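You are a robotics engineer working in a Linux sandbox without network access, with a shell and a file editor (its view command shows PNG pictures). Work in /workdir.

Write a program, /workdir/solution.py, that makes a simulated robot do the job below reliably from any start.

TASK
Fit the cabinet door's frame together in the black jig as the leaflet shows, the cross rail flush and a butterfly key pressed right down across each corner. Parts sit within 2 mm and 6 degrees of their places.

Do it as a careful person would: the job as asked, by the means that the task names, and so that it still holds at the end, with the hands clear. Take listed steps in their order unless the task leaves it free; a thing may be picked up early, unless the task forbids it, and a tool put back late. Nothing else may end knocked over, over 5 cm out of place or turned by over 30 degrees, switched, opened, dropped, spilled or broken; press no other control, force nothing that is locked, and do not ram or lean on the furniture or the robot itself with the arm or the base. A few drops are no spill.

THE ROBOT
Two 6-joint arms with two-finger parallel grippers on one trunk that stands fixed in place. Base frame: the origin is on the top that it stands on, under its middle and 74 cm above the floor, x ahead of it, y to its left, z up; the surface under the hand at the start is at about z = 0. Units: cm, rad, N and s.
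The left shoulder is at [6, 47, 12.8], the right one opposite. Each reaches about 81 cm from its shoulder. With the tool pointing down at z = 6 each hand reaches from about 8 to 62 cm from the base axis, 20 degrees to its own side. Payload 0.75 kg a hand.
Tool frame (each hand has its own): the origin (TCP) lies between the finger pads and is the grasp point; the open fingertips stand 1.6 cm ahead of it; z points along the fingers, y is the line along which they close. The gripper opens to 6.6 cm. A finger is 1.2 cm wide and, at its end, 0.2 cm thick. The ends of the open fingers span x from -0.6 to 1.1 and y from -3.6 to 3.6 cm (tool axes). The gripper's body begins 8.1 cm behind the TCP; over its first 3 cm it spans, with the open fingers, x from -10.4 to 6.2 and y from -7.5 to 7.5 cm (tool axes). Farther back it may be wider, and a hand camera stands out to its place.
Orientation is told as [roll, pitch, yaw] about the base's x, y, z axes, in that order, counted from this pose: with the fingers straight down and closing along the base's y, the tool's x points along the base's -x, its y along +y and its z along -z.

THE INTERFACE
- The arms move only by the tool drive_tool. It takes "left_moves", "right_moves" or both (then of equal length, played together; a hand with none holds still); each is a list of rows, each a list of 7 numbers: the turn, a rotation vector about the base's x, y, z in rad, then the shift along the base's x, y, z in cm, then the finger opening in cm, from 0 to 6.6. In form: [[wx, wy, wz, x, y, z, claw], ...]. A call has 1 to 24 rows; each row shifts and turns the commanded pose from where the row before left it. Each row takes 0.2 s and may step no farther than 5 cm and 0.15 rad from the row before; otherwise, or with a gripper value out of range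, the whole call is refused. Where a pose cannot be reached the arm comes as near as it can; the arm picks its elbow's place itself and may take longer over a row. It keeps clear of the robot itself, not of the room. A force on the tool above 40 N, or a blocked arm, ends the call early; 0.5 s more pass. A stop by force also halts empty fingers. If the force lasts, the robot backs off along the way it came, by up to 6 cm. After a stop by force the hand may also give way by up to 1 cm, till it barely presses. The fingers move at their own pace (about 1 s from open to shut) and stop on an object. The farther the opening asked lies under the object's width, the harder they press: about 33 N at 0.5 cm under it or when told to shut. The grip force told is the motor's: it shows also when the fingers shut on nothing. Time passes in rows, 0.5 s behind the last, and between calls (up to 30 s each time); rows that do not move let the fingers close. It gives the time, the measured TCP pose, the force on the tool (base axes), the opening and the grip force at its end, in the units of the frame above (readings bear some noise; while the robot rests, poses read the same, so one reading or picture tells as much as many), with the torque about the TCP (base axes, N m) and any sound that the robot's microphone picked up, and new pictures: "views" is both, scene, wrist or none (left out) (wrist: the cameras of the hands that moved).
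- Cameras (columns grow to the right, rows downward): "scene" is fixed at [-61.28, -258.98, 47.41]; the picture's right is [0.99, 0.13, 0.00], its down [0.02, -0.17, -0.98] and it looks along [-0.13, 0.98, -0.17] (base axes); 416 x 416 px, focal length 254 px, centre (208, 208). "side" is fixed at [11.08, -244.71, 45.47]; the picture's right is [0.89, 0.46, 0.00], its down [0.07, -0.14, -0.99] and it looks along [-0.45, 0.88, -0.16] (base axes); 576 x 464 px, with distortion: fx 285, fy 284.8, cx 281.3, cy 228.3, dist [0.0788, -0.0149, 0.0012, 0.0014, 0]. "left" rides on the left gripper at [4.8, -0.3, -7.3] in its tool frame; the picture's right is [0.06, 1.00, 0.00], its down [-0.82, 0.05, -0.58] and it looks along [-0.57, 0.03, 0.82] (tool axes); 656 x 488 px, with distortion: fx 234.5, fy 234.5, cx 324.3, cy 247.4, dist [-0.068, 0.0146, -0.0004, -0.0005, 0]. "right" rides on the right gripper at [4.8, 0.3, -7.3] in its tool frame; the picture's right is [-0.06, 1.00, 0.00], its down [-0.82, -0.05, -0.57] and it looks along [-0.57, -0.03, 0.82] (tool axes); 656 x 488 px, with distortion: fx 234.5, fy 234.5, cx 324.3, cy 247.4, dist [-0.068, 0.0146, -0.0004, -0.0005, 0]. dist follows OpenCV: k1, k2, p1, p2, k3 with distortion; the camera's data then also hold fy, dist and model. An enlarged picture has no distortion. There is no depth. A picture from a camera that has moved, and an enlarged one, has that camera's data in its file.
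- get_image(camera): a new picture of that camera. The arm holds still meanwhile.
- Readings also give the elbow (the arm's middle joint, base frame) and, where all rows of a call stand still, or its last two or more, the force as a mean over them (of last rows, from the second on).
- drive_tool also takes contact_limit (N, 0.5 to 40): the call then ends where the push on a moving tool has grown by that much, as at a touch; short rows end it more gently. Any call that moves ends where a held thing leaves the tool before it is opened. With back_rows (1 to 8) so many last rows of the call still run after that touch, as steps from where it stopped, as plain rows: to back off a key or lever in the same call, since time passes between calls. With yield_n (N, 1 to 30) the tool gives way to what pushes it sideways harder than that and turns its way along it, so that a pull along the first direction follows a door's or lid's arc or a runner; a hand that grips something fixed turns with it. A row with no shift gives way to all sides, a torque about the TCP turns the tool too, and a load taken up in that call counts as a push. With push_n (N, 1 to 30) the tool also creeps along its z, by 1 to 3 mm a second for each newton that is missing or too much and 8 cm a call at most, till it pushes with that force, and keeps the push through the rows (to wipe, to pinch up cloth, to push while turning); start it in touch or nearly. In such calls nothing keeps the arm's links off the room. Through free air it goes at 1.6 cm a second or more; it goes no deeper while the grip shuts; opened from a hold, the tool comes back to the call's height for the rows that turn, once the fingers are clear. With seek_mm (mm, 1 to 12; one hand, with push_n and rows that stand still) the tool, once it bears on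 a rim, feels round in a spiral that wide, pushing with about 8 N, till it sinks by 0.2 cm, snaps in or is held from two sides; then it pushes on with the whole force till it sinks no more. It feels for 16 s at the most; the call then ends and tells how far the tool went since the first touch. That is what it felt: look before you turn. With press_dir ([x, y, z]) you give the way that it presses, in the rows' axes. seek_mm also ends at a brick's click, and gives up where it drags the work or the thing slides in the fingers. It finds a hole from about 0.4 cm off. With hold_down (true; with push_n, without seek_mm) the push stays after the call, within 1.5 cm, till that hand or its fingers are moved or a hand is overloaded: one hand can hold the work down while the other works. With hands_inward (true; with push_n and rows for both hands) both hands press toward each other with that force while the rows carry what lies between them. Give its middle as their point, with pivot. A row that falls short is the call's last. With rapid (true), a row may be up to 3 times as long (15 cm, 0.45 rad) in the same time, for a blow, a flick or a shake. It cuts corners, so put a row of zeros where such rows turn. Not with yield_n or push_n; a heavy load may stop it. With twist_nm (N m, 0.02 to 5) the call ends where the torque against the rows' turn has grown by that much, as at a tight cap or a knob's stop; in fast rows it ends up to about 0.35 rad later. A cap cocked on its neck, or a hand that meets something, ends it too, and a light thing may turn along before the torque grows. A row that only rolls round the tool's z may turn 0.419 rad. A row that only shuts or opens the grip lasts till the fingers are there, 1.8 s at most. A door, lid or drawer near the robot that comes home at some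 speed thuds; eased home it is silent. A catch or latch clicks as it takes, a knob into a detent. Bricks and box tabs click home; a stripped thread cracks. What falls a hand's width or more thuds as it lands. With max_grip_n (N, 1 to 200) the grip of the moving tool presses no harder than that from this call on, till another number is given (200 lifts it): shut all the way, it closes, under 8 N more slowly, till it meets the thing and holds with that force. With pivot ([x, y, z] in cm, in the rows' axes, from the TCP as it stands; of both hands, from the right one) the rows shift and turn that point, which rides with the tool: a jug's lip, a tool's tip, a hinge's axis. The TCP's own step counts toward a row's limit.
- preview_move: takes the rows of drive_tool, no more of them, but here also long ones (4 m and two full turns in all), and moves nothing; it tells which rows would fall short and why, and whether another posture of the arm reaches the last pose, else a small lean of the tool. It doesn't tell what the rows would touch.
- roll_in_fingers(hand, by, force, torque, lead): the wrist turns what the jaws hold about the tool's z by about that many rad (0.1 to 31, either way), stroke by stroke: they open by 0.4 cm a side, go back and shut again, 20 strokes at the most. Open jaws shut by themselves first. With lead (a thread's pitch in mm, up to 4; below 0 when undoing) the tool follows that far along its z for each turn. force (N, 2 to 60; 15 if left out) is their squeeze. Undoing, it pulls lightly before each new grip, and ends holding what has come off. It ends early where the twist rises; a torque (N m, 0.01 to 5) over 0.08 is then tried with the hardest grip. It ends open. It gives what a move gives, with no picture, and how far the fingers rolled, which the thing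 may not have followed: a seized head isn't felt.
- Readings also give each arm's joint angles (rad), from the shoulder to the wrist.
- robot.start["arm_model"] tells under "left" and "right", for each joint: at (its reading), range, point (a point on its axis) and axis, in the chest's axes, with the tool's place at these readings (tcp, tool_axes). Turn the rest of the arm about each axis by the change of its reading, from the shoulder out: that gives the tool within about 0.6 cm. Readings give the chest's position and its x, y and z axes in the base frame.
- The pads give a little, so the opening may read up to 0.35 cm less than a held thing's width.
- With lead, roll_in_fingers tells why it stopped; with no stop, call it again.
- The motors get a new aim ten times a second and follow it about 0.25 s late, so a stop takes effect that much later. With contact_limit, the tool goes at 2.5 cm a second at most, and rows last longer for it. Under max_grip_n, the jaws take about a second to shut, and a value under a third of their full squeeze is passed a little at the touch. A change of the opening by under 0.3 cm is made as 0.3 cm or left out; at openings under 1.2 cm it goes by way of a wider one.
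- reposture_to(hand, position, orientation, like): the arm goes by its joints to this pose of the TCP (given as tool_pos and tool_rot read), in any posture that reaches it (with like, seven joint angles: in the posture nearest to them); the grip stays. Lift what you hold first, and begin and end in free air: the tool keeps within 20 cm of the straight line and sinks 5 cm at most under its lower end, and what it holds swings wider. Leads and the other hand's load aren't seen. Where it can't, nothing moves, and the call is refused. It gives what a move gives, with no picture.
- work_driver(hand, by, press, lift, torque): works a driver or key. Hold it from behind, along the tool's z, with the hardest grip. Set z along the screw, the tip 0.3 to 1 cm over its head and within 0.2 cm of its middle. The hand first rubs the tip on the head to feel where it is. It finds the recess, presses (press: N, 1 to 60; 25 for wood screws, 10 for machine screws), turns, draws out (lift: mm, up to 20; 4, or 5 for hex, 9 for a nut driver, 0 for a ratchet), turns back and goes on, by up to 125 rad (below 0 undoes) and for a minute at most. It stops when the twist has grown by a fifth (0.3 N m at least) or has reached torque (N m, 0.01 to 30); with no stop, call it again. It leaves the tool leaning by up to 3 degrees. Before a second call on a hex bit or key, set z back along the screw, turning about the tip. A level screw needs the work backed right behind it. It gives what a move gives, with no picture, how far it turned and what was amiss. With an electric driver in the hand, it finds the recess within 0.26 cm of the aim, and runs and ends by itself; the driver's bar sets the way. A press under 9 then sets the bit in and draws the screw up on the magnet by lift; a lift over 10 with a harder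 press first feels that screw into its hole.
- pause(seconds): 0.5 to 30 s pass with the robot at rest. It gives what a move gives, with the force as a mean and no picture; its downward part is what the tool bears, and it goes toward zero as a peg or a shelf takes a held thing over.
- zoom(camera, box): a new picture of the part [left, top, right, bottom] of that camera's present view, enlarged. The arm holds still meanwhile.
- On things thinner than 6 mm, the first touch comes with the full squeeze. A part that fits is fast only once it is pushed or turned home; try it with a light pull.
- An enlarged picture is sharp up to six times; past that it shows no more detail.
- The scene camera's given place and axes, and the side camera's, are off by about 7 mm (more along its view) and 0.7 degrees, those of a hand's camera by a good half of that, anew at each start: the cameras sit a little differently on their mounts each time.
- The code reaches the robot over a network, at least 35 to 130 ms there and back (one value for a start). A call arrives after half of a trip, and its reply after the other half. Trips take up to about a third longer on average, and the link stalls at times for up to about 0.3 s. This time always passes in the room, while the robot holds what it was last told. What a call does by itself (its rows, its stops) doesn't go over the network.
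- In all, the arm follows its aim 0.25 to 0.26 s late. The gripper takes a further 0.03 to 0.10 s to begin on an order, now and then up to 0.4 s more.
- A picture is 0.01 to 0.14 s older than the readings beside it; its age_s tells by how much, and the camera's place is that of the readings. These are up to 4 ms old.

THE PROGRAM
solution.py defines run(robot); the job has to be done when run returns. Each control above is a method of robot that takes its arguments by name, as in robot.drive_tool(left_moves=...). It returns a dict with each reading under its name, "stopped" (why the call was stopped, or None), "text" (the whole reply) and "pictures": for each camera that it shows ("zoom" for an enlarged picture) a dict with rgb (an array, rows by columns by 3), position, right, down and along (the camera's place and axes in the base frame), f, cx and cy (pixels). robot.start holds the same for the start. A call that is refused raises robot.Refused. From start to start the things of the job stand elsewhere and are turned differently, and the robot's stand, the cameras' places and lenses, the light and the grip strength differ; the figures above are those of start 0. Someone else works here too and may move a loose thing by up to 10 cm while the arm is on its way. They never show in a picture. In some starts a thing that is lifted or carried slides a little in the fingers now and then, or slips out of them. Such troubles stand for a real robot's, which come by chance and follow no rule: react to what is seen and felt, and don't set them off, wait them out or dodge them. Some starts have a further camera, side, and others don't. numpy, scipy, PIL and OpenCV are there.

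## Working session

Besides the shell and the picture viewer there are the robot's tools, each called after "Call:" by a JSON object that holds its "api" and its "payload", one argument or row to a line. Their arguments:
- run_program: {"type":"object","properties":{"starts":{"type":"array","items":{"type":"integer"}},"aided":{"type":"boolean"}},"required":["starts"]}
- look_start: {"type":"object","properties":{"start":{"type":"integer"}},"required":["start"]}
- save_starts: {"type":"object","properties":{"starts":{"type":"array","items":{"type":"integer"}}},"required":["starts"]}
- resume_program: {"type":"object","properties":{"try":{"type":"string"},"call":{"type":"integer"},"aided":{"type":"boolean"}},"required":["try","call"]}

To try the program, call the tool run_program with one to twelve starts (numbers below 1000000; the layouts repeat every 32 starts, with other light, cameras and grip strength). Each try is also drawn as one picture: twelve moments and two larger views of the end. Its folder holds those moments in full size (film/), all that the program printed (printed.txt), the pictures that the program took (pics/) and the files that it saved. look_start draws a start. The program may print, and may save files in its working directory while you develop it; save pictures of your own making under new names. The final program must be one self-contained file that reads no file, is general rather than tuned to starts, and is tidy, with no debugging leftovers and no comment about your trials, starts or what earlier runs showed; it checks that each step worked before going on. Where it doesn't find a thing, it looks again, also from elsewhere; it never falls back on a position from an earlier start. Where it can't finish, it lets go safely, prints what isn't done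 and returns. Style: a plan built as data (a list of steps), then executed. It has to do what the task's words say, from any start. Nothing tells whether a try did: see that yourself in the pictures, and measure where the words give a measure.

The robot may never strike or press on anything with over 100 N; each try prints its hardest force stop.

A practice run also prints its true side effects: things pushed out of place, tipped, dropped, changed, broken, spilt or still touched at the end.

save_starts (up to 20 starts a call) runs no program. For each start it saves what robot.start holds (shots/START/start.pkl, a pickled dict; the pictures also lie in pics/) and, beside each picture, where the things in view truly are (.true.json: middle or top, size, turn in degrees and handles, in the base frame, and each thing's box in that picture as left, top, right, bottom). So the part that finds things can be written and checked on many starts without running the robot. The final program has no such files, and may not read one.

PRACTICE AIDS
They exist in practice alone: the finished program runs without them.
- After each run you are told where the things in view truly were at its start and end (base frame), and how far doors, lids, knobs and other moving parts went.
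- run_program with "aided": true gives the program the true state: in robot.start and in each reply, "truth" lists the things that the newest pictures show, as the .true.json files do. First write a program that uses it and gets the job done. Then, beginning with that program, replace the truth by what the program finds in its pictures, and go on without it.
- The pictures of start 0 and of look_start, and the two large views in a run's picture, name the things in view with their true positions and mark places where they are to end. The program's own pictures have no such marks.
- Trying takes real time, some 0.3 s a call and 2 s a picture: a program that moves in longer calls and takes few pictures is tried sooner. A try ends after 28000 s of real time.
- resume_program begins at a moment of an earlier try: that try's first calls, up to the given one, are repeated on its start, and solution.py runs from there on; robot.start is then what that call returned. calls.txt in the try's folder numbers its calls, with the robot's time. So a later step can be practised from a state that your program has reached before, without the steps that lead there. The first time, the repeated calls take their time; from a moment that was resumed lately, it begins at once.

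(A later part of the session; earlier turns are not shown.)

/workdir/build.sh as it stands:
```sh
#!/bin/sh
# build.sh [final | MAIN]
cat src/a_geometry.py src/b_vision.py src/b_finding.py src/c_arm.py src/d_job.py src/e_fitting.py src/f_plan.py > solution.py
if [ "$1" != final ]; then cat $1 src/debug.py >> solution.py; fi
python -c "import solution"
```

```bash
cd /workdir && cat src/d_job.py
```

```text
# ------------------------------------------------------------------------------------- the bench

# The room that the robot keeps its arms out of, in the base frame: around its post and shoulders.
ROBOT_BLOCKS = [block(box((-13, 4), (-8, 8), (0, 100)))] + [
    upright(circle(radius) + (6, y), 0, height)
    for y in (47, -47) for radius, height in ((12.2, 9), (10.8, 24))]
LEANS = np.arange(-5, 6) * 0.15
OPEN_HAND = hand_points(OPEN)
JIG_FLOOR = box([0], (0, 5, -5), [0])  # spots where a part can change hands
HOVER = 4.2  # of the lowest point of hand or load, while the camera measures


@dataclass(eq=False)
class Slot:
    name: str
    kind: Kind
    frame: np.ndarray
    sits_in: tuple = ()  # the slots whose parts hold it, if the jig doesn't

    @property
    def places(self):
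        return [self.frame @ level(0, 0, 0, turn) for turn in self.kind.turns]

    def has(self, part, proud=0.0):
        """Whether a part is in this place, as far as a camera can tell, or that much above it."""
        errors = part.points - apply(np.array(self.places), part.kind.shape.points)
        errors[..., 2] -= np.clip(errors[..., 2], 0, proud)
        worst = np.maximum(norm(errors[..., :2], axis=2), abs(errors[..., 2])).max(1)
        return part.kind is self.kind and worst.min() < 0.32


@dataclass
class Move:
    cost: float
    part: Part
    arm: Arm
    grasp: np.ndarray  # the tool's pose in the part's frame
    span: float        # the part's width between the fingers
    skew: float        # by how much they turn it as they close
    goal: np.ndarray


def hovering(frame):
    return raised(frame, HOVER - frame[2, 3])


def grasps_of(kind, yaw):
    """Poses of the tool in a part's frame."""
    spot, flip, lean = np.array(box(kind.grip_spots, (0, np.pi), LEANS)).T
    tips = pose(np.c_[spot, 0 * spot, kind.grip_height + 0.55 * abs(np.sin(lean))],
                np.outer(yaw + flip, UP))
    return tips @ pose(turn=np.outer(lean, (0, 1, 0))) @ DOWN @ pose(-TIP)


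class Bench:
    """The arms, and what is known of the things on the table."""

    def __init__(self, robot):
        self.arms = [Arm(robot, side) for side in ("left", "right")]
        self.working = list(self.arms)
        self.fixed, self.loose, self.fitted = [], [], {}
        self.handled, self.surveys = None, 0

    def part_blocks(self, but=None):
        parts = [part for part in (*self.loose, *self.fitted.values()) if part is not but]
        return [planes for part in parts for planes in part.blocks]

    def obstacles(self, arm, but=None):
        return [*placed_blocks(ROBOT_BLOCKS, arm.origin), *self.fixed, *self.part_blocks(but)]

    # Getting about

    def travel(self, arm, goal, load=None):
        """Take a hand to a pose, with the other arm out of the way. load is in the tool's frame."""
        for other in [other for other in self.working if other is not arm]:
            self.park(other)
        self.working = [arm]
        self.go(arm, goal, load)

    def go(self, arm, goal, load=None):
        points = np.vstack([OPEN_HAND, *([load.points[::6]] if load else [])])
        path = arm.route(arm.tool(), goal, points, self.obstacles(arm), 4 if load else 9)
        if path is None:
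            raise NoWay(f"the {arm.side} arm finds no way")
        arm.follow(path)

    def park(self, arm):
        outwards = level(0, 0, 0, 0.8 * np.sign(arm.pivots[1, 1]))
        self.go(arm, arm.origin @ pose(arm.pivots[1]) @ outwards @ pose((27, 0, 19)) @ DOWN)
        self.working = [other for other in self.working if other is not arm]

    def look_at(self, arm, target, distance, turn=(0, 0, 0), slant=0):
        goals = arm.viewpoints(np.array(target, float), distance, turn, slant)
        gaps = gap_to(self.obstacles(arm), apply(goals, OPEN_HAND)).min(1)
        for goal in goals[gaps > 1.5][:5]:
            with contextlib.suppress(NoWay):
                self.travel(arm, goal)
                return arm.look()
        raise NoWay(f"the {arm.side} arm finds no place to look from")

    # Getting to know the table

    def find_jig(self):
        arm = self.arms[0]
        for y in (0, -22, 22):
            target = np.array([32, y, 2.3])
            for _ in range(3):
                score, jig = spot_jig(self.look_at(arm, target, 30), target)
                if score < 0.42:
                    break
                if norm(jig[:2, 3] - target[:2]) < 10:
                    for each in self.arms:
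                        each.base = inv(jig)
                    self.fixed = FURNITURE
                    return
                target[:2] = jig[:2, 3]
        raise Trouble("the jig is not to be seen")

    def calibrate(self, arm):
        for distance, turn in ((29, (0, 0, 0)), (22, (-0.25, 0, 0.7)), (24, (0, 0, 1.5)),
                               (16, (0, 0, 0)), (22, (0.25, 0, -0.7)), (24, (0, 0, -1.5))):
            view = self.look_at(arm, (-1, 0, 1), distance, turn)
            guess = np.eye(4) if arm.sightings else spot_jig(view, JIG.height * UP)[1]
            seen = fit(JIG, guess, [view], (3, 3, 3, 0.1, 0.1, 0.1),
                       (2.5, 1.8, 1.2, 0.8, 0.5, 0.3, 0.2, 0.1))
            if seen.score > 0.5:
                arm.learn(view, seen)
        if len(arm.sightings) < 4:
            raise Trouble(f"the {arm.side} hand's camera does not make out the jig")

    def pair_of_views(self, arm, target, distance, yaw):
        """A steep view and a slanting one. Where they show the jig, it recalibrates the arm."""
        views = []
        for slant in (0, 0.8):
            views.append(self.look_at(arm, target, distance, (0, 0, yaw), slant))
            seen = fit(JIG, np.eye(4), views[-1:], (0.3, 0.3, 0.3, 0.01, 0.01, 0.01),
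                       (0.8, 0.5, 0.3, 0.2, 0.1), self.part_blocks())
            if seen.score > 0.6 and seen.count > 100:
                arm.learn(views[-1], seen)
        return views

    def survey(self):
        """Find the loose parts, each time from other angles."""
        views, yaw = [], (0, 0.6, -0.6)[self.surveys % 3]
        self.surveys += 1
        for arm in self.arms:
            if len(arm.sightings) < 4:
                self.calibrate(arm)
            for x, y in ((49, 8), (29, 8), (10, 12), (10, 28), (29, 33), (49, 33), (49, 60), (29, 60),
                         (10, 66)):
                target = apply(arm.origin, (x, y * np.sign(arm.pivots[1, 1]), 0))[0]
                turn = (0, 0.3, 0) if x < 15 else (0, 0, yaw)
                with contextlib.suppress(NoWay):
                    views.append(self.look_at(arm, target, 31, turn))
        corners = apply(self.arms[0].origin, box((-4, 70), (-78, 60), [0]))
        top = TopView(views, corners.min(0), corners.max(0))
        self.fixed = [*FURNITURE, *top.tall_things()]
        self.loose = []
        self.note(top.flat_parts([OVER_JIG, *self.fixed]))
        if self.handled:
            self.search(self.handled.kind, self.handled.frame[:3, 3], yaw)
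        for kind in KINDS:
            if sum(part.kind is kind for part in self.loose) < self.wanted(kind):
                self.search(kind, np.zeros(3), yaw + 0.3)

    def search(self, kind, spot, yaw):
        """Look closely around a spot, for parts that lie tilted or on top of something."""
        arm = min(self.arms, key=lambda arm: norm(arm.shoulder - spot))
        known = [*self.fitted.values(), *(part for part in self.loose if part.kind is not kind)]
        with contextlib.suppress(NoWay):
            views = self.pair_of_views(arm, (spot[0] - 2, spot[1], 1), 24, yaw)
            self.note(TopView(views[:1], spot - 24, spot + 24).fallen_parts(kind, views, known))
            for slot in SLOTS:
                if slot.kind is kind and slot not in self.fitted:
                    self.note(self.entered(kind, slot.frame, views))

    def entered(self, kind, place, views):
        """The part, if any, that the views show in a place or part of the way in."""
        screens = [*JIG.blocks, *(planes for part in self.fitted.values() for planes in part.blocks)]
        seen = max((fit(kind.shape, raised(place, height), views, (0.2, 0.2, 0.3, 0.1, 0.1, 0.03),
                        (0.4, 0.3, 0.2, 0.1), screens) for height in (0, 0.5, 1)),
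                   key=lambda seen: seen.score)
        off = untwist(inv(place) @ seen.frame)
        there = seen.score > 0.62 and seen.count > 40 and norm(off[:2]) < 0.45 and off[2] > -0.35
        return [Part(kind, seen.frame)] * bool(there)

    def note(self, found):
        """Take in newly found parts, which come before those known already."""
        parts = distinct([*self.fitted.values(), *found, *self.loose])
        parts = [part for part in parts if part not in self.fitted.values()]
        self.loose = [part for kind in KINDS
                      for part in [part for part in parts if part.kind is kind][:self.wanted(kind)]]

    def wanted(self, kind):
        return kind.count - sum(slot.kind is kind for slot in self.fitted)

    # Choosing

    def grasp_costs(self, arm, grasps, frame, opening, but=None):
        """What speaks against each grasp of a part that lies at frame; infinite if it can't be."""
        tools = raised(frame @ grasps, np.array([[0], [HOVER - frame[2, 3]]]))
        play, things = arm.solve(tools)[1].min(0), [*self.fixed, *self.part_blocks(but)]
        gap = gap_to(flattened(things, 5), apply(tools, hand_points(opening))).min((0, 2))
        room = gap_to(placed_blocks(ROBOT_BLOCKS, arm.origin), apply(tools, OPEN_HAND)).min((0, 2))
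        costs = (4 * tilt_of(tools[0] @ DOWN) ** 2 + 0.1 * abs((grasps @ pose(TIP))[:, 0, 3])
                 + 10 * np.maximum(0.22 - play, 0) + 3 * np.maximum(0.7 - gap, 0)
                 + 8 * np.maximum(0.3 - room, 0))
        for mishap in arm.mishaps:
            distance = norm(step_between(tools[0], mishap) / (4, 4, 8, 0.3, 0.3, 0.3), axis=1)
            costs += 2 * np.exp(-distance)
        return np.where((play > AMPLE_PLAY) & (gap > 0.2) & (room > -1), costs, np.inf)

    def costs_at(self, kind, frame, but=None):
        """The costs of grasps by arm, grip and grasp."""
        return np.array([[self.grasp_costs(arm, grasps_of(kind, yaw), frame, span + 1.2, but)
                          for yaw, span in kind.grips] for arm in self.arms])

    def choose(self, slot):
        """The next move towards filling a slot: into it, or else to a spot within better reach.
        A part that lies on something else goes first."""
        kind = slot.kind
        parts = [part for part in self.loose if part.kind is kind]
        parts = [part for part in parts if part.frame[2, 3] > TABLE_Z + 0.4] or parts
        if not parts:
            raise Trouble(f"no {kind.name} is to be seen")
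        taking = np.array([[self.costs_at(kind, part.frame @ level(0, 0, 0, skew), part) + 8 * abs(skew)
                            for skew in kind.skews] for part in parts])
        goals = slot.places
        laying = [self.costs_at(kind, raised(goal, kind.home[0] - 0.1)) for goal in goals]
        for costs in laying:
            costs[:, 1:] = np.inf
        fitting, shoulders = np.min(laying, axis=0), [arm.shoulder for arm in self.arms]
        for frame in itertools.islice(self.free_spots(kind, shoulders, JIG_FLOOR), 150):
            if (taking + np.min(laying, axis=0)).min() <= taking.min() + fitting.min() + 1.5:
                break
            costs = self.costs_at(kind, frame)
            goals.append(frame)
            laying.append(costs + 1 + (costs + fitting).min())
        costs = np.array([taking + costs for costs in laying])
        for index in np.argsort(costs, axis=None)[:min(np.isfinite(costs).sum(), 30)]:
            goal, part, skew, arm, grip, grasp = np.unravel_index(index, costs.shape)
            yaw, span = kind.grips[grip]
            move = Move(costs.flat[index], parts[part], self.arms[arm], grasps_of(kind, yaw)[grasp],
                        span, kind.skews[skew], goals[goal])
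            if self.has_route(move):
                return move
        raise Trouble(f"no hand can take the {kind.name} to its place")

    def has_route(self, move):
        points = np.vstack([OPEN_HAND, Part(move.part.kind, inv(move.grasp)).points[::6]])
        ends = [hovering(frame) @ move.grasp for frame in (move.part.frame, move.goal)]
        return move.arm.route(*ends, points, self.obstacles(move.arm, move.part), 4) is not None

    def free_spots(self, kind, near, also=()):
        """Poses in which a part can lie clear, on the table or at the spots also, in the order of
        their distance from the farthest of the points near."""
        arm = self.arms[0]
        obstacles = flattened(self.obstacles(arm), 20)
        table = apply(arm.origin, box(np.arange(15, 51, 5), np.arange(-55, 56, 5), [0]))
        spots = [*((x, y, TABLE_Z) for x, y, _ in table if abs(y) < 42), *also]
        for spot in sorted(spots, key=lambda spot: norm(np.subtract(spot, near), axis=1).max()):
            for yaw in np.arange(4 * (3 - len(kind.turns))) * np.pi / 4:
                frame = level(*spot, yaw)
                if gap_to(obstacles, Part(kind, raised(frame, 0.1)).points).min() > 1:
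                    yield frame


KEY_X, KEY_Y = DOOR_X / 2 - KEY_INSET, DOOR_Y / 2 - KEY_INSET
FAR_RAIL = Slot("far rail", RAIL, level(7.5, 0, 0, np.pi / 2))
NEAR_RAIL = Slot("near rail", RAIL, level(-7.5, 0, 0, -np.pi / 2))
LEFT_SIDE = Slot("left side", SIDE, level(0, 11, 0, np.pi))
RIGHT_SIDE = Slot("right side", SIDE, level(0, -11, 0, 0))
SLOTS = [
    FAR_RAIL, NEAR_RAIL, LEFT_SIDE, RIGHT_SIDE,
    Slot("cross rail", CROSS, level(0, 0, 0, 0), (FAR_RAIL, NEAR_RAIL)),
    Slot("far left key", KEY, level(KEY_X, KEY_Y, POCKET_FLOOR, -np.pi / 4), (FAR_RAIL, LEFT_SIDE)),
    Slot("near left key", KEY, level(-KEY_X, KEY_Y, POCKET_FLOOR, np.pi / 4), (NEAR_RAIL, LEFT_SIDE)),
    Slot("far right key", KEY, level(KEY_X, -KEY_Y, POCKET_FLOOR, np.pi / 4), (FAR_RAIL, RIGHT_SIDE)),
    Slot("near right key", KEY, level(-KEY_X, -KEY_Y, POCKET_FLOOR, -np.pi / 4), (NEAR_RAIL, RIGHT_SIDE)),
]
```

```bash
cd /workdir && cat src/e_fitting.py src/f_plan.py src/debug.py
```

```text
# -------------------------------------------------------------------------------------- fitting

class Joiner(Bench):
    """Takes the parts to their places."""

    def __init__(self, robot):
        super().__init__(robot)
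        self.load, self.span = None, 0  # the part that is held, in the tool's frame, and its width

    # Picking up

    def locate(self, arm, part):
        views, screens = [arm.look()], [*JIG.blocks, *self.part_blocks(part)]
        seen, *shifted = (
            fit(part.kind.shape, part.frame @ pose((shift, 0, 0)), views, (1, 1, 0.3, 0.02, 0.02, 0.1),
                (1.2, 0.8, 0.5, 0.3, 0.2, 0.1), screens) for shift in (0, 2.2, -2.2, 4.4, -4.4))
        if seen.score < max(0.65, *((other.score - 0.15) * (other.count > 40) for other in shifted)):
            raise Trouble(f"the {part.kind.name} is no longer where it was")
        part.frame = seen.frame

    def holds(self, arm):
        return arm.opening == 0 and abs(arm.width - self.span + 0.1) < 0.3

    def take(self, move):
        arm, part, kind = move.arm, move.part, move.part.kind
        held = inv(level(0, 0, 0, move.skew) @ move.grasp)
        clear = kind.shape.height + 0.5 - kind.grip_height
        arm.opening, self.handled = move.span + 1.4 + 2 * abs(move.skew), None
        self.travel(arm, raised(part.frame, clear + 3) @ inv(held))
        self.locate(arm, part)
        arm.close_in(raised(part.frame, clear), held)
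        arm.lower(raised(part.frame, clear), held, 0.3, 3)
        self.locate(arm, part)
        arm.lower(raised(part.frame, clear), held, 0.3, 3)
        arm.lower(part.frame, held, 0.15, 3)
        self.handled, self.span = part, move.span
        arm.grip(0)
        if not self.holds(arm):
            raise Trouble(f"the fingers have missed the {kind.name}")
        self.loose.remove(part)
        self.load = Part(kind, inv(move.grasp))
        arm.lift(max(HOVER - part.frame[2, 3], 3))
        self.measure_load(arm)

    # Measuring

    def measure_load(self, arm, also=()):
        """Find how the load sits in the fingers. Gives the views, which show the points also."""
        kind, views = self.load.kind, [arm.look()]
        if not self.holds(arm):
            raise Trouble(f"the {kind.name} has slipped out")
        start, margin = views[0].tool @ self.load.frame, 0.25
        if kind is KEY:
            around = apply(start, box((-2, 2), (-1.4, 1.4), (-0.8, 2.2)))
            views.append(arm.zoom(views[0], np.vstack([around, *also])))
            margin = -0.1  # its ends, right at the pads, tell how far off it is
        kept = fit(kind.shape, start, views[-1:], kind.slack, (0.12, 0.1, 0.07), margin=margin)
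        kept.score += 0.04
        slid = [fit(kind.shape, raised(start, -way), views[-1:], kind.slack,
                    (0.5, 0.3, 0.2, 0.1, 0.07), margin=margin) for way in (0, 0.5, -0.7)]
        seen = max(kept, *slid, key=lambda seen: seen.score)
        if seen.score < 0.5:
            raise Trouble(f"the {kind.name} has shifted in the fingers")
        self.load.frame = inv(views[0].tool) @ seen.frame
        return views

    def gauge(self, arm, slot, goal):
        """Measure the load and its place from one pose of the camera. Gives that place."""
        views = self.measure_load(arm, apply(goal, box((-2.5, 2.5), (-2.5, 2.5), [1.2])))
        own = Part(self.load.kind, views[0].tool @ self.load.frame).blocks
        jig = fit(JIG, np.eye(4), views[:1], (0.12, 0.12, 0.12, 0.004, 0.004, 0.004),
                  (0.5, 0.3, 0.2, 0.1), own + self.part_blocks()).frame
        if not slot.sits_in:
            return jig @ goal
        ends = apply(goal, np.outer((1, -1), (slot.kind.shape.points[:, 0].max(), 0, 0)))
        for holder in slot.sits_in:
            part = self.fitted[holder]
            seen = fit(part.kind.shape, jig @ part.frame, views, (0.1, 0.1, 0.05, 0.003, 0.003, 0.005),
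                       (0.3, 0.2, 0.15, 0.08), own + JIG.blocks + self.part_blocks(part))
            end = norm(apply(inv(holder.frame), ends)[:, :2] * (1, 0.5), axis=1).argmin()
            ends[end] = apply(seen.frame @ inv(holder.frame), ends[end])[0]
        along = ends[0] - ends[1]
        return level(*ends.mean(0), np.arctan2(along[1], along[0]))

    # Putting down

    def settle(self, arm, kind, held, place, approach, home):
        """Lower a frame that rides on the tool to its place, wiggling it where it catches. Tells
        whether it has come to bear within home of it."""
        lever = 0.7 * kind.shape.points[:, 0].max()
        stations = [place @ pose((0, y, z)) for y, z in approach]
        arm.close_in(stations[0], held)
        for station in stations:
            arm.lower(station, held, 0.08 if station is stations[-1] else 0.15, lever)
        arm.pushed, wiggles, stalls = min(arm.pushed, 0.2), 0, 0
        for _ in range(40):
            miss = arm.miss(place, held)
            low = -miss[2] < np.interp(wiggles, (2, 8), home)
            if low and (arm.pushed > 0.3 or arm.push > 4):
                return True
            if -miss[2] < approach[-1][1] - 0.65:
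                miss[:2] = miss[5] = arm.trim[:] = 0  # it has entered, and its place guides it
            if low or arm.push < 3.5:
                arm.creep(miss, max(0.25, 2 * arm.give))
            elif stalls < 12:
                way = yaw_of(place) + kind.tight_way + 1.2 * (wiggles - wiggles // 3)
                wiggle = np.array([np.cos(way), np.sin(way), 0, 0, 0, 0])
                if wiggles % 3 == 2:
                    wiggle = np.array([0, 0, 0, 0, 0, 1 / max(lever, 4)])
                arm.creep(miss, 1.2 * arm.give * (arm.push < 10), min(0.25 + 0.04 * stalls, 0.6) * wiggle)
                wiggles += 1
                stalls += arm.miss(place, held)[2] < miss[2] + 0.15
            else:
                break
        return False

    def carry_to(self, arm, goal):
        self.travel(arm, hovering(goal) @ inv(self.load.frame), self.load)

    def let_go(self, arm):
        """Open the fingers and draw them up."""
        arm.relax()
        self.handled.frame = arm.tool() @ self.load.frame
        arm.grip(self.span + 1.2)
        self.load = None
        arm.lift(3.5)

    def set_down(self, arm, goal):
        self.carry_to(arm, goal)
        self.measure_load(arm)
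        self.settle(arm, self.load.kind, self.load.frame, goal, ((0, 0.8),), (0.3, 0.6))
        self.let_go(arm)
        part = self.handled
        part.frame = level(*part.frame[:2, 3], goal[2, 3], yaw_of(part.frame))
        self.loose.append(part)

    def seat(self, arm, slot, goal):
        kind = slot.kind
        for _ in range(4):
            self.carry_to(arm, goal)
            place = self.gauge(arm, slot, goal)
            if self.settle(arm, kind, self.load.frame, place, kind.approach, kind.home):
                self.let_go(arm)
                return place
            arm.lift(2.5)
        raise Trouble(f"the {slot.name} does not go in")

    def press(self, arm, kind, place, grasp):
        """Press a part right down with the fingertips, one to either side of its middle."""
        tool, opening = place @ grasp, kind.grips[0][1] / 2 + 0.1
        tips = apply(tool, np.vstack([finger_corners(opening, side)[:4] for side in (1, -1)]))
        contact = np.average(tips, axis=0, weights=np.exp((tips[:, 2].min() - tips[:, 2]) / 0.03))
        tool[:3, 3] += place[:3, 3] + UP * kind.shape.height - contact
        held, over = inv(tool) @ place, raised(place, kind.proud + 0.2)
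        arm.grip(opening)
        arm.close_in(over, held)
        arm.lower(over, held, 0.2, 1)
        for _ in range(14):
            if arm.push < 18:
                miss = arm.miss(place, held) * (arm.push < 6)
                arm.creep(miss, np.clip(5 * arm.give, 0.3, 0.7))
        arm.lift(3)

    # Checking

    def inspect(self, arm, slots):
        """Measure the fitted parts anew, those of slots at least. Strike out any not in place."""
        arm.opening, confirmed = OPEN, set()
        for yaw in (0, 0.7, -0.7):
            middle = np.mean([slot.frame[:3, 3] for slot in slots], axis=0)
            views = self.pair_of_views(arm, middle / 2 + (-3, 0, 1), 21, yaw)
            shown = [slot for slot, part in self.fitted.items() if all(
                view.shows(part.points[slot.kind.shape.on_top]).mean() > 0.5 for view in views)]
            confirmed |= {slot for slot in shown if self.confirm(slot, views)}
            slots = [slot for slot in self.fitted if slot in (*slots, *shown) and slot not in confirmed]
            if not slots:
                return
        for slot in slots:
            self.handled = self.fitted.pop(slot)
        raise Trouble(f"the {slots[-1].name} is not in its place")

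    def confirm(self, slot, views):
        part, shape = self.fitted[slot], slot.kind.shape
        near, far = (fit(shape, part.frame, views, (0.2, 0.2, 0.4, 0.04, 0.04, 0.02), radii,
                         [*JIG.blocks, *self.part_blocks(part)])
                     for radii in ((0.3, 0.2, 0.1), (1.2, 0.8, 0.5, 0.3, 0.2, 0.1)))
        seen = far if far.score > near.score + 0.05 else near
        if seen.score < 0.6 or not slot.has(Part(slot.kind, seen.frame)):
            return False
        part.frame = level(*seen.frame[:2, 3], slot.frame[2, 3], yaw_of(seen.frame))
        return True

    # Steps

    def install(self, slot):
        for part in self.loose:
            if slot.has(part, slot.kind.proud):
                return self.finish(slot, part)
        for _ in range(3):
            move = self.choose(slot)
            self.take(move)
            if slot.has(Part(slot.kind, move.goal)):
                place = self.seat(move.arm, slot, move.goal)
                if slot.kind.proud:
                    if not self.entered(slot.kind, place, [move.arm.look()]):
                        raise Trouble(f"the {slot.name} has not stayed in")
                    self.press(move.arm, slot.kind, place, move.grasp)
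                self.fitted[slot] = Part(slot.kind, move.goal)
                return self.inspect(move.arm, [slot])
            self.set_down(move.arm, move.goal)
        raise Trouble(f"the {slot.kind.name} stays out of reach")

    def finish(self, slot, part):
        """Go on with a part that is found to have entered its place."""
        self.loose.remove(part)
        self.fitted[slot] = Part(part.kind, slot.frame)
        grasps, over = grasps_of(part.kind, part.kind.grips[0][0]), raised(slot.frame, THICKNESS)
        costs = np.array([self.grasp_costs(arm, grasps, over, 2) for arm in self.arms])
        hand, grasp = np.unravel_index(costs.argmin(), costs.shape)
        arm = self.arms[hand]
        if part.kind.proud:
            self.travel(arm, hovering(slot.frame) @ grasps[grasp])
            self.press(arm, part.kind, slot.frame, grasps[grasp])
        self.inspect(arm, [slot])

    def check_all(self):
        self.inspect(self.working[0], list(self.fitted))

    def free_hands(self):
        """Lay down what is held, open the fingers and raise them."""
        for arm in self.working:
            arm.mishaps.append(arm.tool())
            arm.take_command()
            if self.load:
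                self.handled.frame = arm.tool() @ self.load.frame
                entered = any(slot.has(self.handled, slot.kind.proud) for slot in SLOTS)
                if self.holds(arm) and not entered:
                    with contextlib.suppress(Trouble):
                        self.put_away(arm)
            self.load = None
            arm.grip(max(arm.opening, min(arm.width + 1.2, OPEN)))
            arm.lift(np.clip(10 - arm.tool()[2, 3], 0, 6))
            arm.opening = OPEN

    def put_away(self, arm):
        """Lay the load on a free spot of the table, or failing that on whatever is under it."""
        part, grasps = self.handled, inv(self.load.frame)[None]
        arm.lift(2)
        for frame in self.free_spots(part.kind, [part.frame[:3, 3], arm.shoulder]):
            if self.grasp_costs(arm, grasps, frame, self.span + 1.2)[0] < 2.5:
                with contextlib.suppress(NoWay):
                    self.carry_to(arm, frame)
                    break
        for _ in range(60):
            if arm.push < 6:
                arm.creep(np.zeros(6), 0.4)
        self.let_go(arm)

    def clear_hands(self):
        for arm in self.working:
            self.park(arm)


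# ----------------------------------------------------------------------------------------- plan

@dataclass(eq=False)
class Step:
    name: str
    action: object  # a method of Joiner
    slot: Slot = None


FREE_HANDS = Step("free the hands", Joiner.free_hands)
SURVEY = Step("look over the table", Joiner.survey)
CLEAR_HANDS = Step("take the hands clear", Joiner.clear_hands)
PLAN = [
    FREE_HANDS,
    Step("find the jig", Joiner.find_jig),
    SURVEY,
    *(Step(f"fit the {slot.name}", Joiner.install, slot) for slot in SLOTS),
    Step("check the whole frame", Joiner.check_all),
    CLEAR_HANDS,
]
MOST_SETBACKS = 4  # in any one step


def run(robot):
    """Work through the plan. After a setback, free the hands, look again and carry on."""
    joiner, done, setbacks = Joiner(robot), set(), dict.fromkeys(PLAN, 0)

    def to_do():
        return [step for step in PLAN if step not in done and step.slot not in joiner.fitted]

    while to_do() and setbacks[to_do()[0]] < MOST_SETBACKS:
        step = to_do()[0]
        try:
            if step.slot:
                step.action(joiner, step.slot)
            else:
                step.action(joiner)
                done.add(step)
        except (Trouble, robot.Refused) as trouble:
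            print(f"Setback in '{step.name}': {trouble}")
            setbacks[step] += 1
            done -= {FREE_HANDS, SURVEY}
    if not to_do():
        print("The frame is fitted together.")
        return
    print("Not done:", "; ".join(step.name for step in to_do() if step not in (FREE_HANDS, SURVEY)))
    for step in (FREE_HANDS, CLEAR_HANDS):
        with contextlib.suppress(Trouble, robot.Refused):
            step.action(joiner)


# ======================================================================== development only
import pickle as _pickle, time as _time, traceback as _tb
np.set_printoptions(precision=3, suppress=True, linewidth=200)
class Recorder:
    def __init__(s, robot):
        s.r = robot; s.start = robot.start; s.Refused = robot.Refused; s.log = []; s.n = 0; s.truth = {}
    def __getattr__(s, name):
        def call(**kw):
            r = getattr(s.r, name)(**kw); s.n += 1
            q = {k: v for k, v in r.items() if k != 'pictures'}
            q['pictures'] = {c: {k: v for k, v in p.items() if k != 'rgb'} for c, p in (r.get('pictures') or {}).items()}
            s.log.append((name, kw, q))
            if r.get('stopped'): _long('  [%d] STOPPED' % s.n, r['stopped'])
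            elif 'out of reach' in r.get('text', '') or 'short' in r.get('text', ''): print('  [%d] TEXT' % s.n, [l for l in r['text'].split('\n') if 'reach' in l or 'short' in l])
            return r
        return call
NOTES = []
_view_init = View.__init__
def _vi(self, arm, picture):
    _view_init(self, arm, picture); self.n = getattr(arm.robot, 'n', 0); self.cam = 'zoom' if 'dist' not in picture else arm.side
    self.meta = {k: v for k, v in picture.items() if k != 'rgb'}
View.__init__ = _vi
def _freeze(v): return dict(n=v.n, cam=v.cam, side=v.arm.side, joints=v.joints, width=v.width, tool=v.tool, camera=v.camera, meta=v.meta)
_fit = fit
def fit(shape, start, views, spread, radii, screens=(), margin=0.25):
    f = _fit(shape, start, views, spread, radii, screens, margin)
    if spread[3] != 0.2: NOTES.append(('fit', shape_name(shape), start, [_freeze(v) for v in views], spread, radii, list(screens), f.frame, f.score, f.count))
    return f
def shape_name(s):
    for k, v in globals().items():
        if v is s and k.isupper(): return k
        if hasattr(v, 'shape') and getattr(v, 'shape') is s and k.isupper(): return k
_run = run
def run(robot):
    rec = Recorder(robot); t = _time.time(); REC[:] = [rec]
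    try: _run(rec)
    except Exception: _tb.print_exc(file=__import__('sys').stdout)
    finally:
        print('calls', rec.n, 'real %.0f s, cpu %.0f s' % (_time.time() - t, _time.process_time()))
        _pickle.dump(dict(start={k: v for k, v in rec.start.items() if k != 'pictures'}, log=rec.log, notes=NOTES, first=rec.n - len(rec.log)), open('log.pkl', 'wb'))
def checkpoint(label, state):
    import io
    class P(_pickle.Pickler):
        def persistent_id(s, o):
            if type(o) is Recorder: return 'robot'
            if isinstance(o, type) and globals().get(o.__name__) is o and o.__module__ == __name__: return ('class', o.__name__)
            for i, k in enumerate(KINDS):
                if o is k: return ('kind', i)
            for i, k in enumerate(SLOTS):
                if o is k: return ('slot', i)
    f = io.BytesIO(); P(f, 1).dump(state); n = REC[0].n
    open('state_%d.pkl' % n, 'wb').write(f.getvalue()); print('== checkpoint', label, 'call', n)
def restore(robot, run, n):
    import glob
    class U(_pickle.Unpickler):
        def persistent_load(s, p): return robot if p == 'robot' else globals()[p[1]] if p[0] == 'class' else (KINDS if p[0] == 'kind' else SLOTS)[p[1]]
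    robot.n = n
    return U(open(glob.glob('/workdir/runs/%s*/state_%d.pkl' % (run, n))[0], 'rb')).load()
REC = []
def true_parts(robot, arm):
    """Truth of the last pictures, in the base frame."""
    for _, _, r in robot.log[::-1]:
        t = r.get('truth')
        if t: return t['things'] if isinstance(t, dict) else t
def _wrap(cls, name, before=None, after=None):
    f = getattr(cls, name)
    def g(self, *a, **k):
        x = before(self, *a, **k) if before else None
        r = f(self, *a, **k)
        if after: after(self, r, x, *a, **k)
        return r
    g.__name__ = name; setattr(cls, name, g)
def _n(): return REC[0].n if REC else 0
def _f(v, d=2): return ' '.join('%.*f' % (d, x) for x in v)
LONG = []
def _long(*a): LONG.append(' '.join(map(str, a))); open('long.txt', 'a').write(LONG[-1] + '\n')
def _short(*a): print(*a); _long(*a)
def _lastfits(k): return ' '.join('%s%.2f/%d' % (n[1][0], n[8], n[9]) for n in NOTES[k:])
_checkpoint = checkpoint
def checkpoint(label, state):
    import io, contextlib
    with contextlib.redirect_stdout(io.StringIO()): _checkpoint(label, state)
    _long('== checkpoint', label, _n())
if REC is not None:
    _wrap(Bench, 'survey', None, lambda s, r, x: (_short('[%d] survey' % _n(), ''.join(p.kind.name[0] for p in s.loose), 'tall', len(s.fixed) - len(FURNITURE), 'cal', [len(a.sightings) for a in s.arms])))
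    _wrap(Joiner, 'install', lambda s, slot: checkpoint(slot.name, s))
    _wrap(Bench, 'choose', None, lambda s, m, x, slot: _long('[%d]' % _n(), slot.name, m.arm.side, 'skew %.1f span %.1f cost %.1f lean %.2f spot %.1f' % (m.skew, m.span, m.cost, tilt_of(m.grasp @ DOWN), (m.grasp @ pose(TIP))[0, 3]), 'RELAY ' + _f(m.goal[:3, 3], 0) if not slot.has(Part(slot.kind, m.goal)) else ''))
    _wrap(Joiner, 'locate', lambda s, a, p: (len(NOTES), p.frame), lambda s, r, x, a, p: _long('  [%d] locate' % _n(), _lastfits(x[0]).split()[0], _f(step_between(x[1], p.frame)[[0, 1, 2, 5]])))
    _wrap(Joiner, 'measure_load', lambda s, *a: (len(NOTES), s.load.frame), lambda s, r, x, a, *k: _long('  [%d] load' % _n(), 'w', a.width, _lastfits(x[0]), _f(untwist(inv(x[1]) @ s.load.frame), 3)))
    _wrap(Joiner, 'gauge', lambda s, *a: len(NOTES), lambda s, r, x, a, slot, goal: (_long('  [%d] gauge' % _n(), _lastfits(x + 4), _f(untwist(inv(goal) @ r), 3)), checkpoint('gauge', (s, a, slot, goal, r))))
    TRACE = []
    def _creep(s, r, x, miss, sink, wiggle=None): TRACE.append((s.tool(), s.push, wiggle is not None))
    _wrap(Arm, 'creep', None, _creep)
    def _settled(s, r, x, arm, kind, held, place, *a):
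        at = [untwist(inv(place) @ t @ held) for t, _, _ in TRACE]
        _long('  [%d] settle' % _n(), r, 'n', len(TRACE), 'wig', sum(t[2] for t in TRACE), ' '.join('%.1f,%.1f,%.1f%s(%.0f)' % (*u[:3] * 10, '*' * t[2], t[1]) for u, t in list(zip(at, TRACE))[-8:]), _f(at[-1][3:] * 1000, 0), 'F', _f(REC[0].log[-1][2][arm.side + '_contact_force'], 0))
        print('%s%d/%d%s' % (kind.name[0], len(TRACE), sum(t[2] for t in TRACE), '' if r else '!'), end=' ')
    _wrap(Joiner, 'settle', lambda *a, **k: TRACE.clear(), _settled)
    def _conf(s, r, x, slot, views):
        if len(NOTES) == x: return _long('  [%d] confirm' % _n(), slot.name, 'unseen')
        n = NOTES[-1] if NOTES[-1][8] > NOTES[-2][8] + .05 else NOTES[-2]
        e = min((untwist(inv(slot.frame @ level(0, 0, 0, t)) @ n[7]) for t in slot.kind.turns), key=lambda e: abs(e[5]))
        if not r or slot is list(s.fitted)[-1] or len(s.fitted) == 9: _long('  [%d] confirm' % _n(), slot.name, r, _lastfits(x), _f(e[:3]), _f(e[3:], 3))
        if not r: print('?' + slot.kind.name[0], end=' ')
    _wrap(Joiner, 'confirm', lambda *a: len(NOTES), _conf)
    _wrap(Bench, 'entered', lambda *a: len(NOTES), lambda s, r, x, kind, place, views: _long('  [%d] entered' % _n(), kind.name, _lastfits(x), _f(untwist(inv(place) @ max(NOTES[x:], key=lambda n: n[8])[7])), bool(r)))
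    _wrap(Joiner, 'free_hands', lambda s: _n() and checkpoint('setback', s))
    _wrap(Bench, 'search', lambda s, *a: (checkpoint('search', (s, *a)), _time.process_time())[1], lambda s, r, x, kind, spot, yaw: _long('  [%d] search' % _n(), kind.name, _f(spot, 0), 'cpu %.0f' % (_time.process_time() - x), ' | '.join(_f(untwist(p.frame)[:3], 1) + ' t%.2f' % tilt_of(p.frame) for p in s.loose if p.kind is kind)))
    def print(*a, **k):
        import builtins
        if str(a[0]).startswith('Setback'): a = ('[%d] ' % _n() + a[0][:110],); _long(*a)
        builtins.print(*a, **k)
    for _st in PLAN: _st.action = getattr(Joiner, _st.action.__name__)
```

```bash
cd /workdir && ./build.sh && timeout 500 python tmp/replay.py 043_start14 2>&1 | tail -15
```

```text
[71] survey llsscbbbb tall 2 cal [6, 6]
[130] Setback in 'fit the far rail': the long rail has shifted in the fingers
OUT OF STEP at 245
```

Call:
{"api": "run_program", "payload": {
  "starts": [7,9,13,2],
  "aided": true
}}

```text
start 7: the program ran to its end; ended at 1271 s after 836 calls; force stops 0; side effects: none; picture: runs/046_start7/film.png
truly, at the start (base frame, cm): long maple rail middle [29.2, 19.5, 0.9], turned -1.0 degrees; long maple rail middle [25.2, 28.2, 0.9], turned 170.0 degrees; short maple side middle [18.5, -22.6, 0.9], turned 87.0 degrees; short maple side middle [58.7, -40.2, 0.9], turned -95.0 degrees; walnut cross rail middle [49.9, 34.9, 0.9], turned -171.0 degrees; walnut butterfly key middle [19.3, -46.2, 1.0], turned 51.0 degrees; walnut butterfly key middle [24.4, -38.5, 1.0], turned 96.0 degrees; walnut butterfly key middle [36.2, -35.8, 1.0], turned 139.0 degrees; walnut butterfly key middle [35.9, -30.2, 1.0], turned 161.0 degrees; cabinet door leaflet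 middle [60.7, -4.8, 13.3], turned -90.0 degrees
truly, at the end (base frame, cm): long maple rail middle [28.5, -5.0, 2.4], turned -90.0 degrees; long maple rail middle [43.5, -5.0, 2.4], turned 90.0 degrees; short maple side middle [36.0, 6.0, 2.4], turned -180.0 degrees; short maple side middle [35.9, -16.0, 2.4], turned 0.0 degrees; walnut cross rail middle [36.0, -5.0, 2.4], turned 180.0 degrees; walnut butterfly key middle [18.0, -46.2, 1.0], turned 56.0 degrees; walnut butterfly key middle [43.3, -15.8, 3.1], turned 43.0 degrees; walnut butterfly key middle [28.7, 5.8, 3.1], turned -136.0 degrees; spindle knob middle [38.0, 61.0, 18.7], turned -90.0 degrees; clamping washer middle [38.0, 61.0, 17.0], turned -90.0 degrees; worn sanding sleeve middle [38.0, 61.0, 12.4], turned -90.0 degrees; blue scrap tray middle [34.0, 83.5, 1.8], turned -90.0 degrees; new sanding sleeve middle [31.0, 43.5, 3.8], turned -90.0 degrees; maple guide bar middle [29.5, -87.0, 0.9], turned 0.0 degrees
[71] survey llsscbbbb tall 2 cal [6, 6]
l14/0 l8/0 l10/0 s10/0 s17/0 s15/0 c10/0 c11/0 b10/0 b10/1 b12/0 b12/3 ?s [637] Setback in 'fit the near right key': the fingers have missed the butterfly key
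[683] survey b tall 2 cal [12, 18]
[698] Setback in 'fit the near right key': the fingers have missed the butterfly key
[745] survey b tall 2 cal [12, 19]
  [746] TEXT ["right hand out of reach, approached as far as the arm can: row 20 (row 20: the arm would meet the robot's body; short by 1.6 cm and 0.0 rad)"]
[746] Setback in 'fit the near right key': the right arm was stopped (None)
[789] survey b tall 2 cal [12, 19]
  [790] TEXT ["right hand out of reach, approached as far as the arm can: row 15 (row 15: the arm would meet the robot's body; short by 1.6 cm and 0.0 rad)"]
[790] Setback in 'fit the near right key': the right arm was stopped (None)
[832] survey b tall 2 cal [12, 19]
Not done: fit the near right key; check the whole frame; take the hands clear
calls 836 real 606 s, cpu 102 s

start 9: the program ran to its end; ended at 1040 s after 709 calls; force stops 0; side effects: none; picture: runs/046_start9/film.png
truly, at the start (base frame, cm): long maple rail middle [23.8, 21.7, 0.9], turned -3.0 degrees; long maple rail middle [31.5, 29.5, 0.9], turned 0.0 degrees; short maple side middle [33.9, -43.1, 0.9], turned -16.0 degrees; short maple side middle [8.1, -18.1, 0.9], turned 24.0 degrees; walnut cross rail middle [7.7, 29.7, 0.9], turned 12.0 degrees; walnut butterfly key middle [30.9, -21.4, 1.0], turned -119.0 degrees; walnut butterfly key middle [42.8, -31.2, 1.0], turned -7.0 degrees; walnut butterfly key middle [41.6, -23.7, 1.0], turned 163.0 degrees; cabinet door leaflet middle [56.7, -3.7, 13.3], turned -89.0 degrees
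truly, at the end (base frame, cm): long maple rail middle [23.5, 0.0, 2.4], turned -90.0 degrees; long maple rail middle [38.5, 0.0, 2.4], turned 90.0 degrees; short maple side middle [31.1, -11.0, 2.4], turned 0.0 degrees; short maple side middle [31.0, 11.0, 2.4], turned -180.0 degrees; walnut cross rail middle [31.0, 0.0, 2.4], turned 0.0 degrees; walnut butterfly key middle [23.8, -10.8, 3.1], turned 135.0 degrees; walnut butterfly key middle [23.7, 10.8, 3.1], turned 45.0 degrees; walnut butterfly key middle [38.3, 10.8, 3.1], turned 135.0 degrees; walnut butterfly key middle [38.4, -10.8, 3.1], turned 46.0 degrees; new sanding sleeve middle [26.0, 48.5, 3.8], turned -90.0 degrees; maple guide bar middle [24.5, -82.0, 0.9], turned 0.0 degrees
[71] survey llsscbbbb tall 2 cal [6, 6]
l11/0 l12/0 s10/0 [210] Setback in 'fit the left side': the left arm was stopped (stopped in row 14 (left hand): the held thing left t
[257] survey sscbbbb tall 2 cal [12, 6]
s17/0 s17/1 c9/2 b11/0 b10/1 b9/0 b10/1 b10/1 b12/0 The frame is fitted together.
calls 709 real 471 s, cpu 48 s

start 13: the program ran to its end; ended at 929 s after 638 calls; force stops 0; side effects: none; picture: runs/046_start13/film.png
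truly, at the start (base frame, cm): long maple rail middle [27.7, 22.0, 0.9], turned -176.0 degrees; long maple rail middle [36.0, 32.0, 0.9], turned -12.0 degrees; short maple side middle [31.5, -41.1, 0.9], turned 42.0 degrees; short maple side middle [26.6, -28.0, 0.9], turned 179.0 degrees; walnut cross rail middle [38.2, 43.9, 0.9], turned 19.0 degrees; walnut butterfly key middle [20.5, -35.3, 1.0], turned 98.0 degrees; walnut butterfly key middle [25.2, -20.0, 1.0], turned 98.0 degrees; walnut butterfly key middle [31.2, -22.9, 1.0], turned -2.0 degrees; walnut butterfly key middle [52.1, -28.5, 1.0], turned 132.0 degrees; cabinet door leaflet middle [57.4, 0.0, 13.3], turned -90.0 degrees; new sanding sleeve middle [26.0, 48.5, 3.8], turned -90.0 degrees
truly, at the end (base frame, cm): long maple rail middle [23.5, 0.0, 2.4], turned -90.0 degrees; long maple rail middle [38.5, 0.1, 2.4], turned 90.0 degrees; short maple side middle [31.0, -11.0, 2.4], turned 0.0 degrees; short maple side middle [31.0, 11.0, 2.4], turned -180.0 degrees; walnut cross rail middle [31.0, 0.0, 2.4], turned 0.0 degrees; walnut butterfly key middle [38.3, -10.8, 3.1], turned -133.0 degrees; walnut butterfly key middle [38.3, 10.9, 3.1], turned -44.0 degrees; walnut butterfly key middle [23.7, 10.8, 3.1], turned -135.0 degrees; walnut butterfly key middle [23.7, -10.8, 3.1], turned 135.0 degrees; worn sanding sleeve middle [33.0, 66.0, 12.4], turned -90.0 degrees; new sanding sleeve middle [26.0, 48.5, 3.8], turned -90.0 degrees; maple guide bar middle [24.5, -82.0, 0.9], turned 0.0 degrees; blue scrap tray middle [29.0, 88.5, 1.8], turned -90.0 degrees; sanding machine leaflet middle [57.3, 87.5, 13.3], turned -90.0 degrees
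[72] survey llsscbbbb tall 2 cal [6, 6]
l11/0 l12/0 s8/0 s13/1 s12/1 c11/0 b12/0 b9/2 b9/0 b9/1 b12/1 b12/2 The frame is fitted together.
calls 638 real 418 s, cpu 34 s

start 2: the program ran to its end; ended at 901 s after 626 calls; force stops 0; side effects: none; picture: runs/046_start2/film.png
truly, at the start (base frame, cm): long maple rail middle [27.1, -5.9, 0.9], turned 0.0 degrees; long maple rail middle [21.4, 5.0, 0.9], turned -162.0 degrees; short maple side middle [15.5, -28.2, 0.9], turned -121.0 degrees; short maple side middle [13.0, -66.7, 0.9], turned 167.0 degrees; walnut cross rail middle [45.0, 12.9, 0.9], turned 149.0 degrees; walnut butterfly key middle [33.4, -54.3, 1.0], turned 80.0 degrees; walnut butterfly key middle [16.2, -55.3, 1.0], turned 68.0 degrees; walnut butterfly key middle [51.8, -69.8, 1.0], turned -156.0 degrees; walnut butterfly key middle [45.1, -46.2, 1.0], turned -95.0 degrees; new sanding sleeve middle [31.0, 23.5, 3.8], turned -90.0 degrees; cabinet door leaflet middle [61.7, -27.1, 13.3], turned -87.0 degrees; worn sanding sleeve middle [38.0, 41.0, 12.4], turned -90.0 degrees
truly, at the end (base frame, cm): long maple rail middle [28.5, -24.9, 2.4], turned -90.0 degrees; long maple rail middle [43.5, -24.9, 2.4], turned 90.0 degrees; short maple side middle [35.9, -36.0, 2.4], turned 0.0 degrees; walnut cross rail middle [36.0, -24.9, 2.4], turned 0.0 degrees; walnut butterfly key middle [28.6, -35.8, 3.1], turned 134.0 degrees; walnut butterfly key middle [43.3, -35.8, 3.1], turned 45.0 degrees; blue scrap tray middle [34.0, 63.5, 1.8], turned -90.0 degrees; worn sanding sleeve middle [38.0, 41.0, 12.4], turned -90.0 degrees; sanding machine leaflet middle [62.4, 62.5, 13.3], turned -90.0 degrees
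[73] survey llsscbbbb tall 2 cal [6, 6]
l10/0 l10/0 s11/0 s18/2 [256] Setback in 'fit the cross rail': the left arm was stopped (stopped in row 6 (left hand): the held thing left t
[303] survey cbbbb tall 2 cal [6, 14]
c9/0 c14/0 b9/0 b9/0 ?c b9/0 b11/0 ?c The frame is fitted together.
calls 626 real 408 s, cpu 46 s
```

```bash
cd /workdir && grep -v checkpoint runs/046_start7/long.txt | tail -60; cat runs/046_start7/calls.txt | sed -n 625,640p
```

```text
  [377] load w 2.48 C0.91/170 C0.90/171 C0.90/171 C0.90/170 0.001 0.007 -0.014 -0.003 -0.003 -0.004
  [377] gauge J0.84/105 R0.94/85 R1.00/4 -0.024 0.002 0.003 0.000 0.000 -0.005
  [390] settle True n 11 wig 0 0.2,0.6,16.9(1) 0.4,-0.8,14.5(1) 1.1,0.1,13.7(3) 1.3,-1.2,8.8(1) 1.3,-0.9,6.5(1) 1.4,-0.5,6.0(3) 1.4,-0.2,1.9(2) 1.4,-0.2,0.1(3) 2 -5 9 F 1 -0 6
  [394] entered cross rail C0.88/245 C0.88/247 C0.88/270 -0.19 0.01 -0.04 -0.04 -0.01 0.00 True
  [411] confirm cross rail True C0.85/537 C0.86/534 0.13 0.07 -0.02 -0.032 0.011 0.005
[411] far left key right skew 0.0 span 1.4 cost 1.7 lean 0.00 spot 0.0 RELAY -20 5 -2
  [414] locate K0.86/73 -0.02 0.22 -0.10 -0.03
  [420] locate K0.92/113 0.04 0.03 -0.07 0.01
  [430] load w 1.15 K0.96/105 K0.96/105 K0.96/105 K0.95/105 -0.046 0.003 -0.024 0.000 0.007 0.003
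  [433] load w 1.15 K0.92/105 K0.91/105 K0.92/105 K0.91/105 -0.009 0.003 0.002 0.002 0.002 0.004
  [445] settle True n 10 wig 0 0.6,2.2,10.2(0) 0.0,-0.1,8.4(-0) -0.3,-0.7,6.7(1) -0.0,-0.9,3.5(0) 0.1,0.1,1.6(1) 0.0,0.4,-0.8(1) -0.3,-0.1,-1.7(2) -0.3,0.0,-1.7(4) 1 -2 -1 F -0 -2 8
[448] far left key left skew 0.0 span 3.0 cost 0.7 lean 0.00 spot 0.0 
  [453] locate K0.99/122 -0.10 -0.13 -0.02 -0.01
  [459] locate K0.97/122 -0.00 -0.06 -0.03 0.00
  [467] load w 2.9 K0.69/122 K0.89/122 K0.82/122 K0.82/122 0.019 0.086 -0.139 0.024 0.001 -0.002
  [471] load w 2.9 K0.99/122 K0.98/122 K0.98/122 K1.00/122 -0.029 0.052 0.158 -0.037 -0.003 -0.003
  [471] gauge J0.87/61 R0.95/156 S0.99/162 0.006 0.002 0.058 0.000 0.000 0.005
  [483] settle True n 10 wig 1 1.9,-0.9,13.8(0) -1.2,-0.2,12.6(0) -1.2,-0.3,12.5(0) -0.2,-0.5,9.1(0) -1.7,-0.2,9.0(2) -1.6,-0.1,8.9(4) -0.2,0.1,3.7*(0) -1.3,0.2,2.7(2) 1 3 1 F -4 3 2
  [487] entered butterfly key K0.87/86 K0.73/91 K0.67/94 -0.02 0.07 0.09 -0.01 0.00 0.00 True
  [505] confirm far left key True K0.75/171 K0.78/171 0.02 -0.06 -0.09 0.029 -0.017 0.010
[505] near left key right skew 0.0 span 3.0 cost 1.2 lean 0.15 spot 0.0 
  [508] locate K0.94/70 -0.14 0.06 -0.09 0.01
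  [515] locate K1.00/85 0.04 -0.01 0.06 -0.00
  [524] load w 2.9 K0.87/122 K0.85/122 K0.85/122 K0.87/122 -0.004 -0.066 -0.086 -0.018 -0.001 -0.003
  [527] load w 2.9 K0.88/111 K0.88/110 K0.90/110 K0.89/110 -0.013 0.004 -0.029 0.008 0.005 0.003
  [527] gauge J0.94/143 R0.94/118 S0.88/108 -0.078 -0.019 0.010 0.000 0.000 -0.029
  [541] settle True n 12 wig 0 -1.1,-0.4,11.7(-2) -1.2,-0.2,11.5(-1) 1.6,0.7,11.5(-4) -0.3,0.0,11.9(-2) -2.1,-0.9,11.6(-1) 1.4,0.1,9.6(0) 0.2,0.5,8.6(2) -0.2,1.1,3.2(-4) 1 -5 0 F -5 -11 -1
  [545] entered butterfly key K1.00/70 K0.99/70 K0.93/71 0.01 -0.00 0.19 0.01 0.01 0.01 True
  [561] confirm near left key True K0.79/155 K0.79/155 -0.06 -0.05 -0.19 0.019 -0.020 -0.002
[561] far right key right skew 0.0 span 3.0 cost 0.0 lean 0.00 spot 0.0 
  [564] locate K0.98/122 -0.04 0.06 -0.06 -0.00
  [570] locate K0.95/122 -0.02 -0.03 -0.02 -0.00
  [579] load w 2.9 K0.66/122 K0.89/122 K0.89/122 K0.36/122 -0.029 -0.228 -0.017 -0.013 0.003 -0.014
  [584] load w 2.9 K0.90/122 K0.90/122 K0.87/122 K0.91/122 -0.014 -0.018 0.051 0.013 -0.005 0.001
  [584] gauge J0.88/120 R0.87/126 S0.98/125 -0.073 -0.009 0.065 0.000 0.000 -0.035
  [598] settle True n 12 wig 3 -0.7,0.1,12.5(-1) 1.7,-0.2,11.5(-1) 1.1,-0.2,9.7(-1) 0.4,-0.4,8.4(3) 0.4,-0.6,8.3(4) 0.4,-0.6,8.1*(5) 0.6,-0.4,7.5*(6) -0.1,-0.0,2.7*(1) -4 -0 -1 F -3 -2 4
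  [602] entered butterfly key K0.94/89 K0.96/91 K0.95/92 -0.03 -0.10 0.26 -0.02 -0.00 -0.00 True
  [618] confirm right side False S0.59/441 S0.59/441 -0.06 -0.01 0.11 0.020 -0.001 0.000
  [618] confirm far right key True K0.77/173 K0.77/173 -0.11 0.04 -0.05 0.015 0.009 -0.009
  [622] confirm far right key True K0.85/170 K0.84/170 0.04 0.01 -0.12 0.003 0.006 -0.028
[622] near right key right skew 0.4 span 3.0 cost 5.3 lean 0.45 spot 0.0 
  [625] locate K0.83/70 0.00 0.14 0.09 -0.02
  [631] locate K0.97/70 0.01 0.02 0.01 0.01
[637] Setback in 'fit the near right key': the fingers have missed the butterfly key
  [683] entered butterfly key K0.10/29 K0.00/43 K0.07/54 -0.14 0.02 -0.11 0.01 -0.04 -0.00 False
  [683] search butterfly key -17 -41 -1 cpu 14 -17.3 -41.1 -1.6 t0.05
[683] survey b tall 2 cal [12, 18]
[683] near right key right skew 0.4 span 3.0 cost 11.8 lean 0.45 spot 0.0 
  [686] locate K0.93/70 0.02 0.08 0.13 0.00
  [692] locate K0.94/70 0.01 0.00 0.01 0.00
[698] Setback in 'fit the near right key': the fingers have missed the butterfly key
  [745] entered butterfly key K0.29/163 K0.20/179 K0.36/279 0.07 -0.08 1.21 -0.02 -0.01 -0.01 False
  [745] search butterfly key -17 -41 -1 cpu 14 -17.9 -41.1 -1.4 t0.01
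[745] survey b tall 2 cal [12, 19]
[745] near right key right skew 0.4 span 3.0 cost 16.2 lean 0.45 spot 0.0 
[746] Setback in 'fit the near right key': the right arm was stopped (None)
[789] survey b tall 2 cal [12, 19]
[789] near right key right skew 0.4 span 3.0 cost 20.0 lean 0.60 spot 0.0 
[790] Setback in 'fit the near right key': the right arm was stopped (None)
[832] survey b tall 2 cal [12, 19]
625 886.4 s get_image
626 887.5 s drive_tool
627 888.5 s drive_tool
628 889.5 s drive_tool
629 890.5 s drive_tool
630 891.5 s drive_tool
631 891.5 s get_image
632 892.6 s drive_tool
633 893.6 s drive_tool
634 894.6 s drive_tool
635 895.6 s drive_tool
636 896.6 s drive_tool
637 898.0 s drive_tool
638 898.8 s reposture_to
639 900.0 s drive_tool
640 902.0 s drive_tool
```

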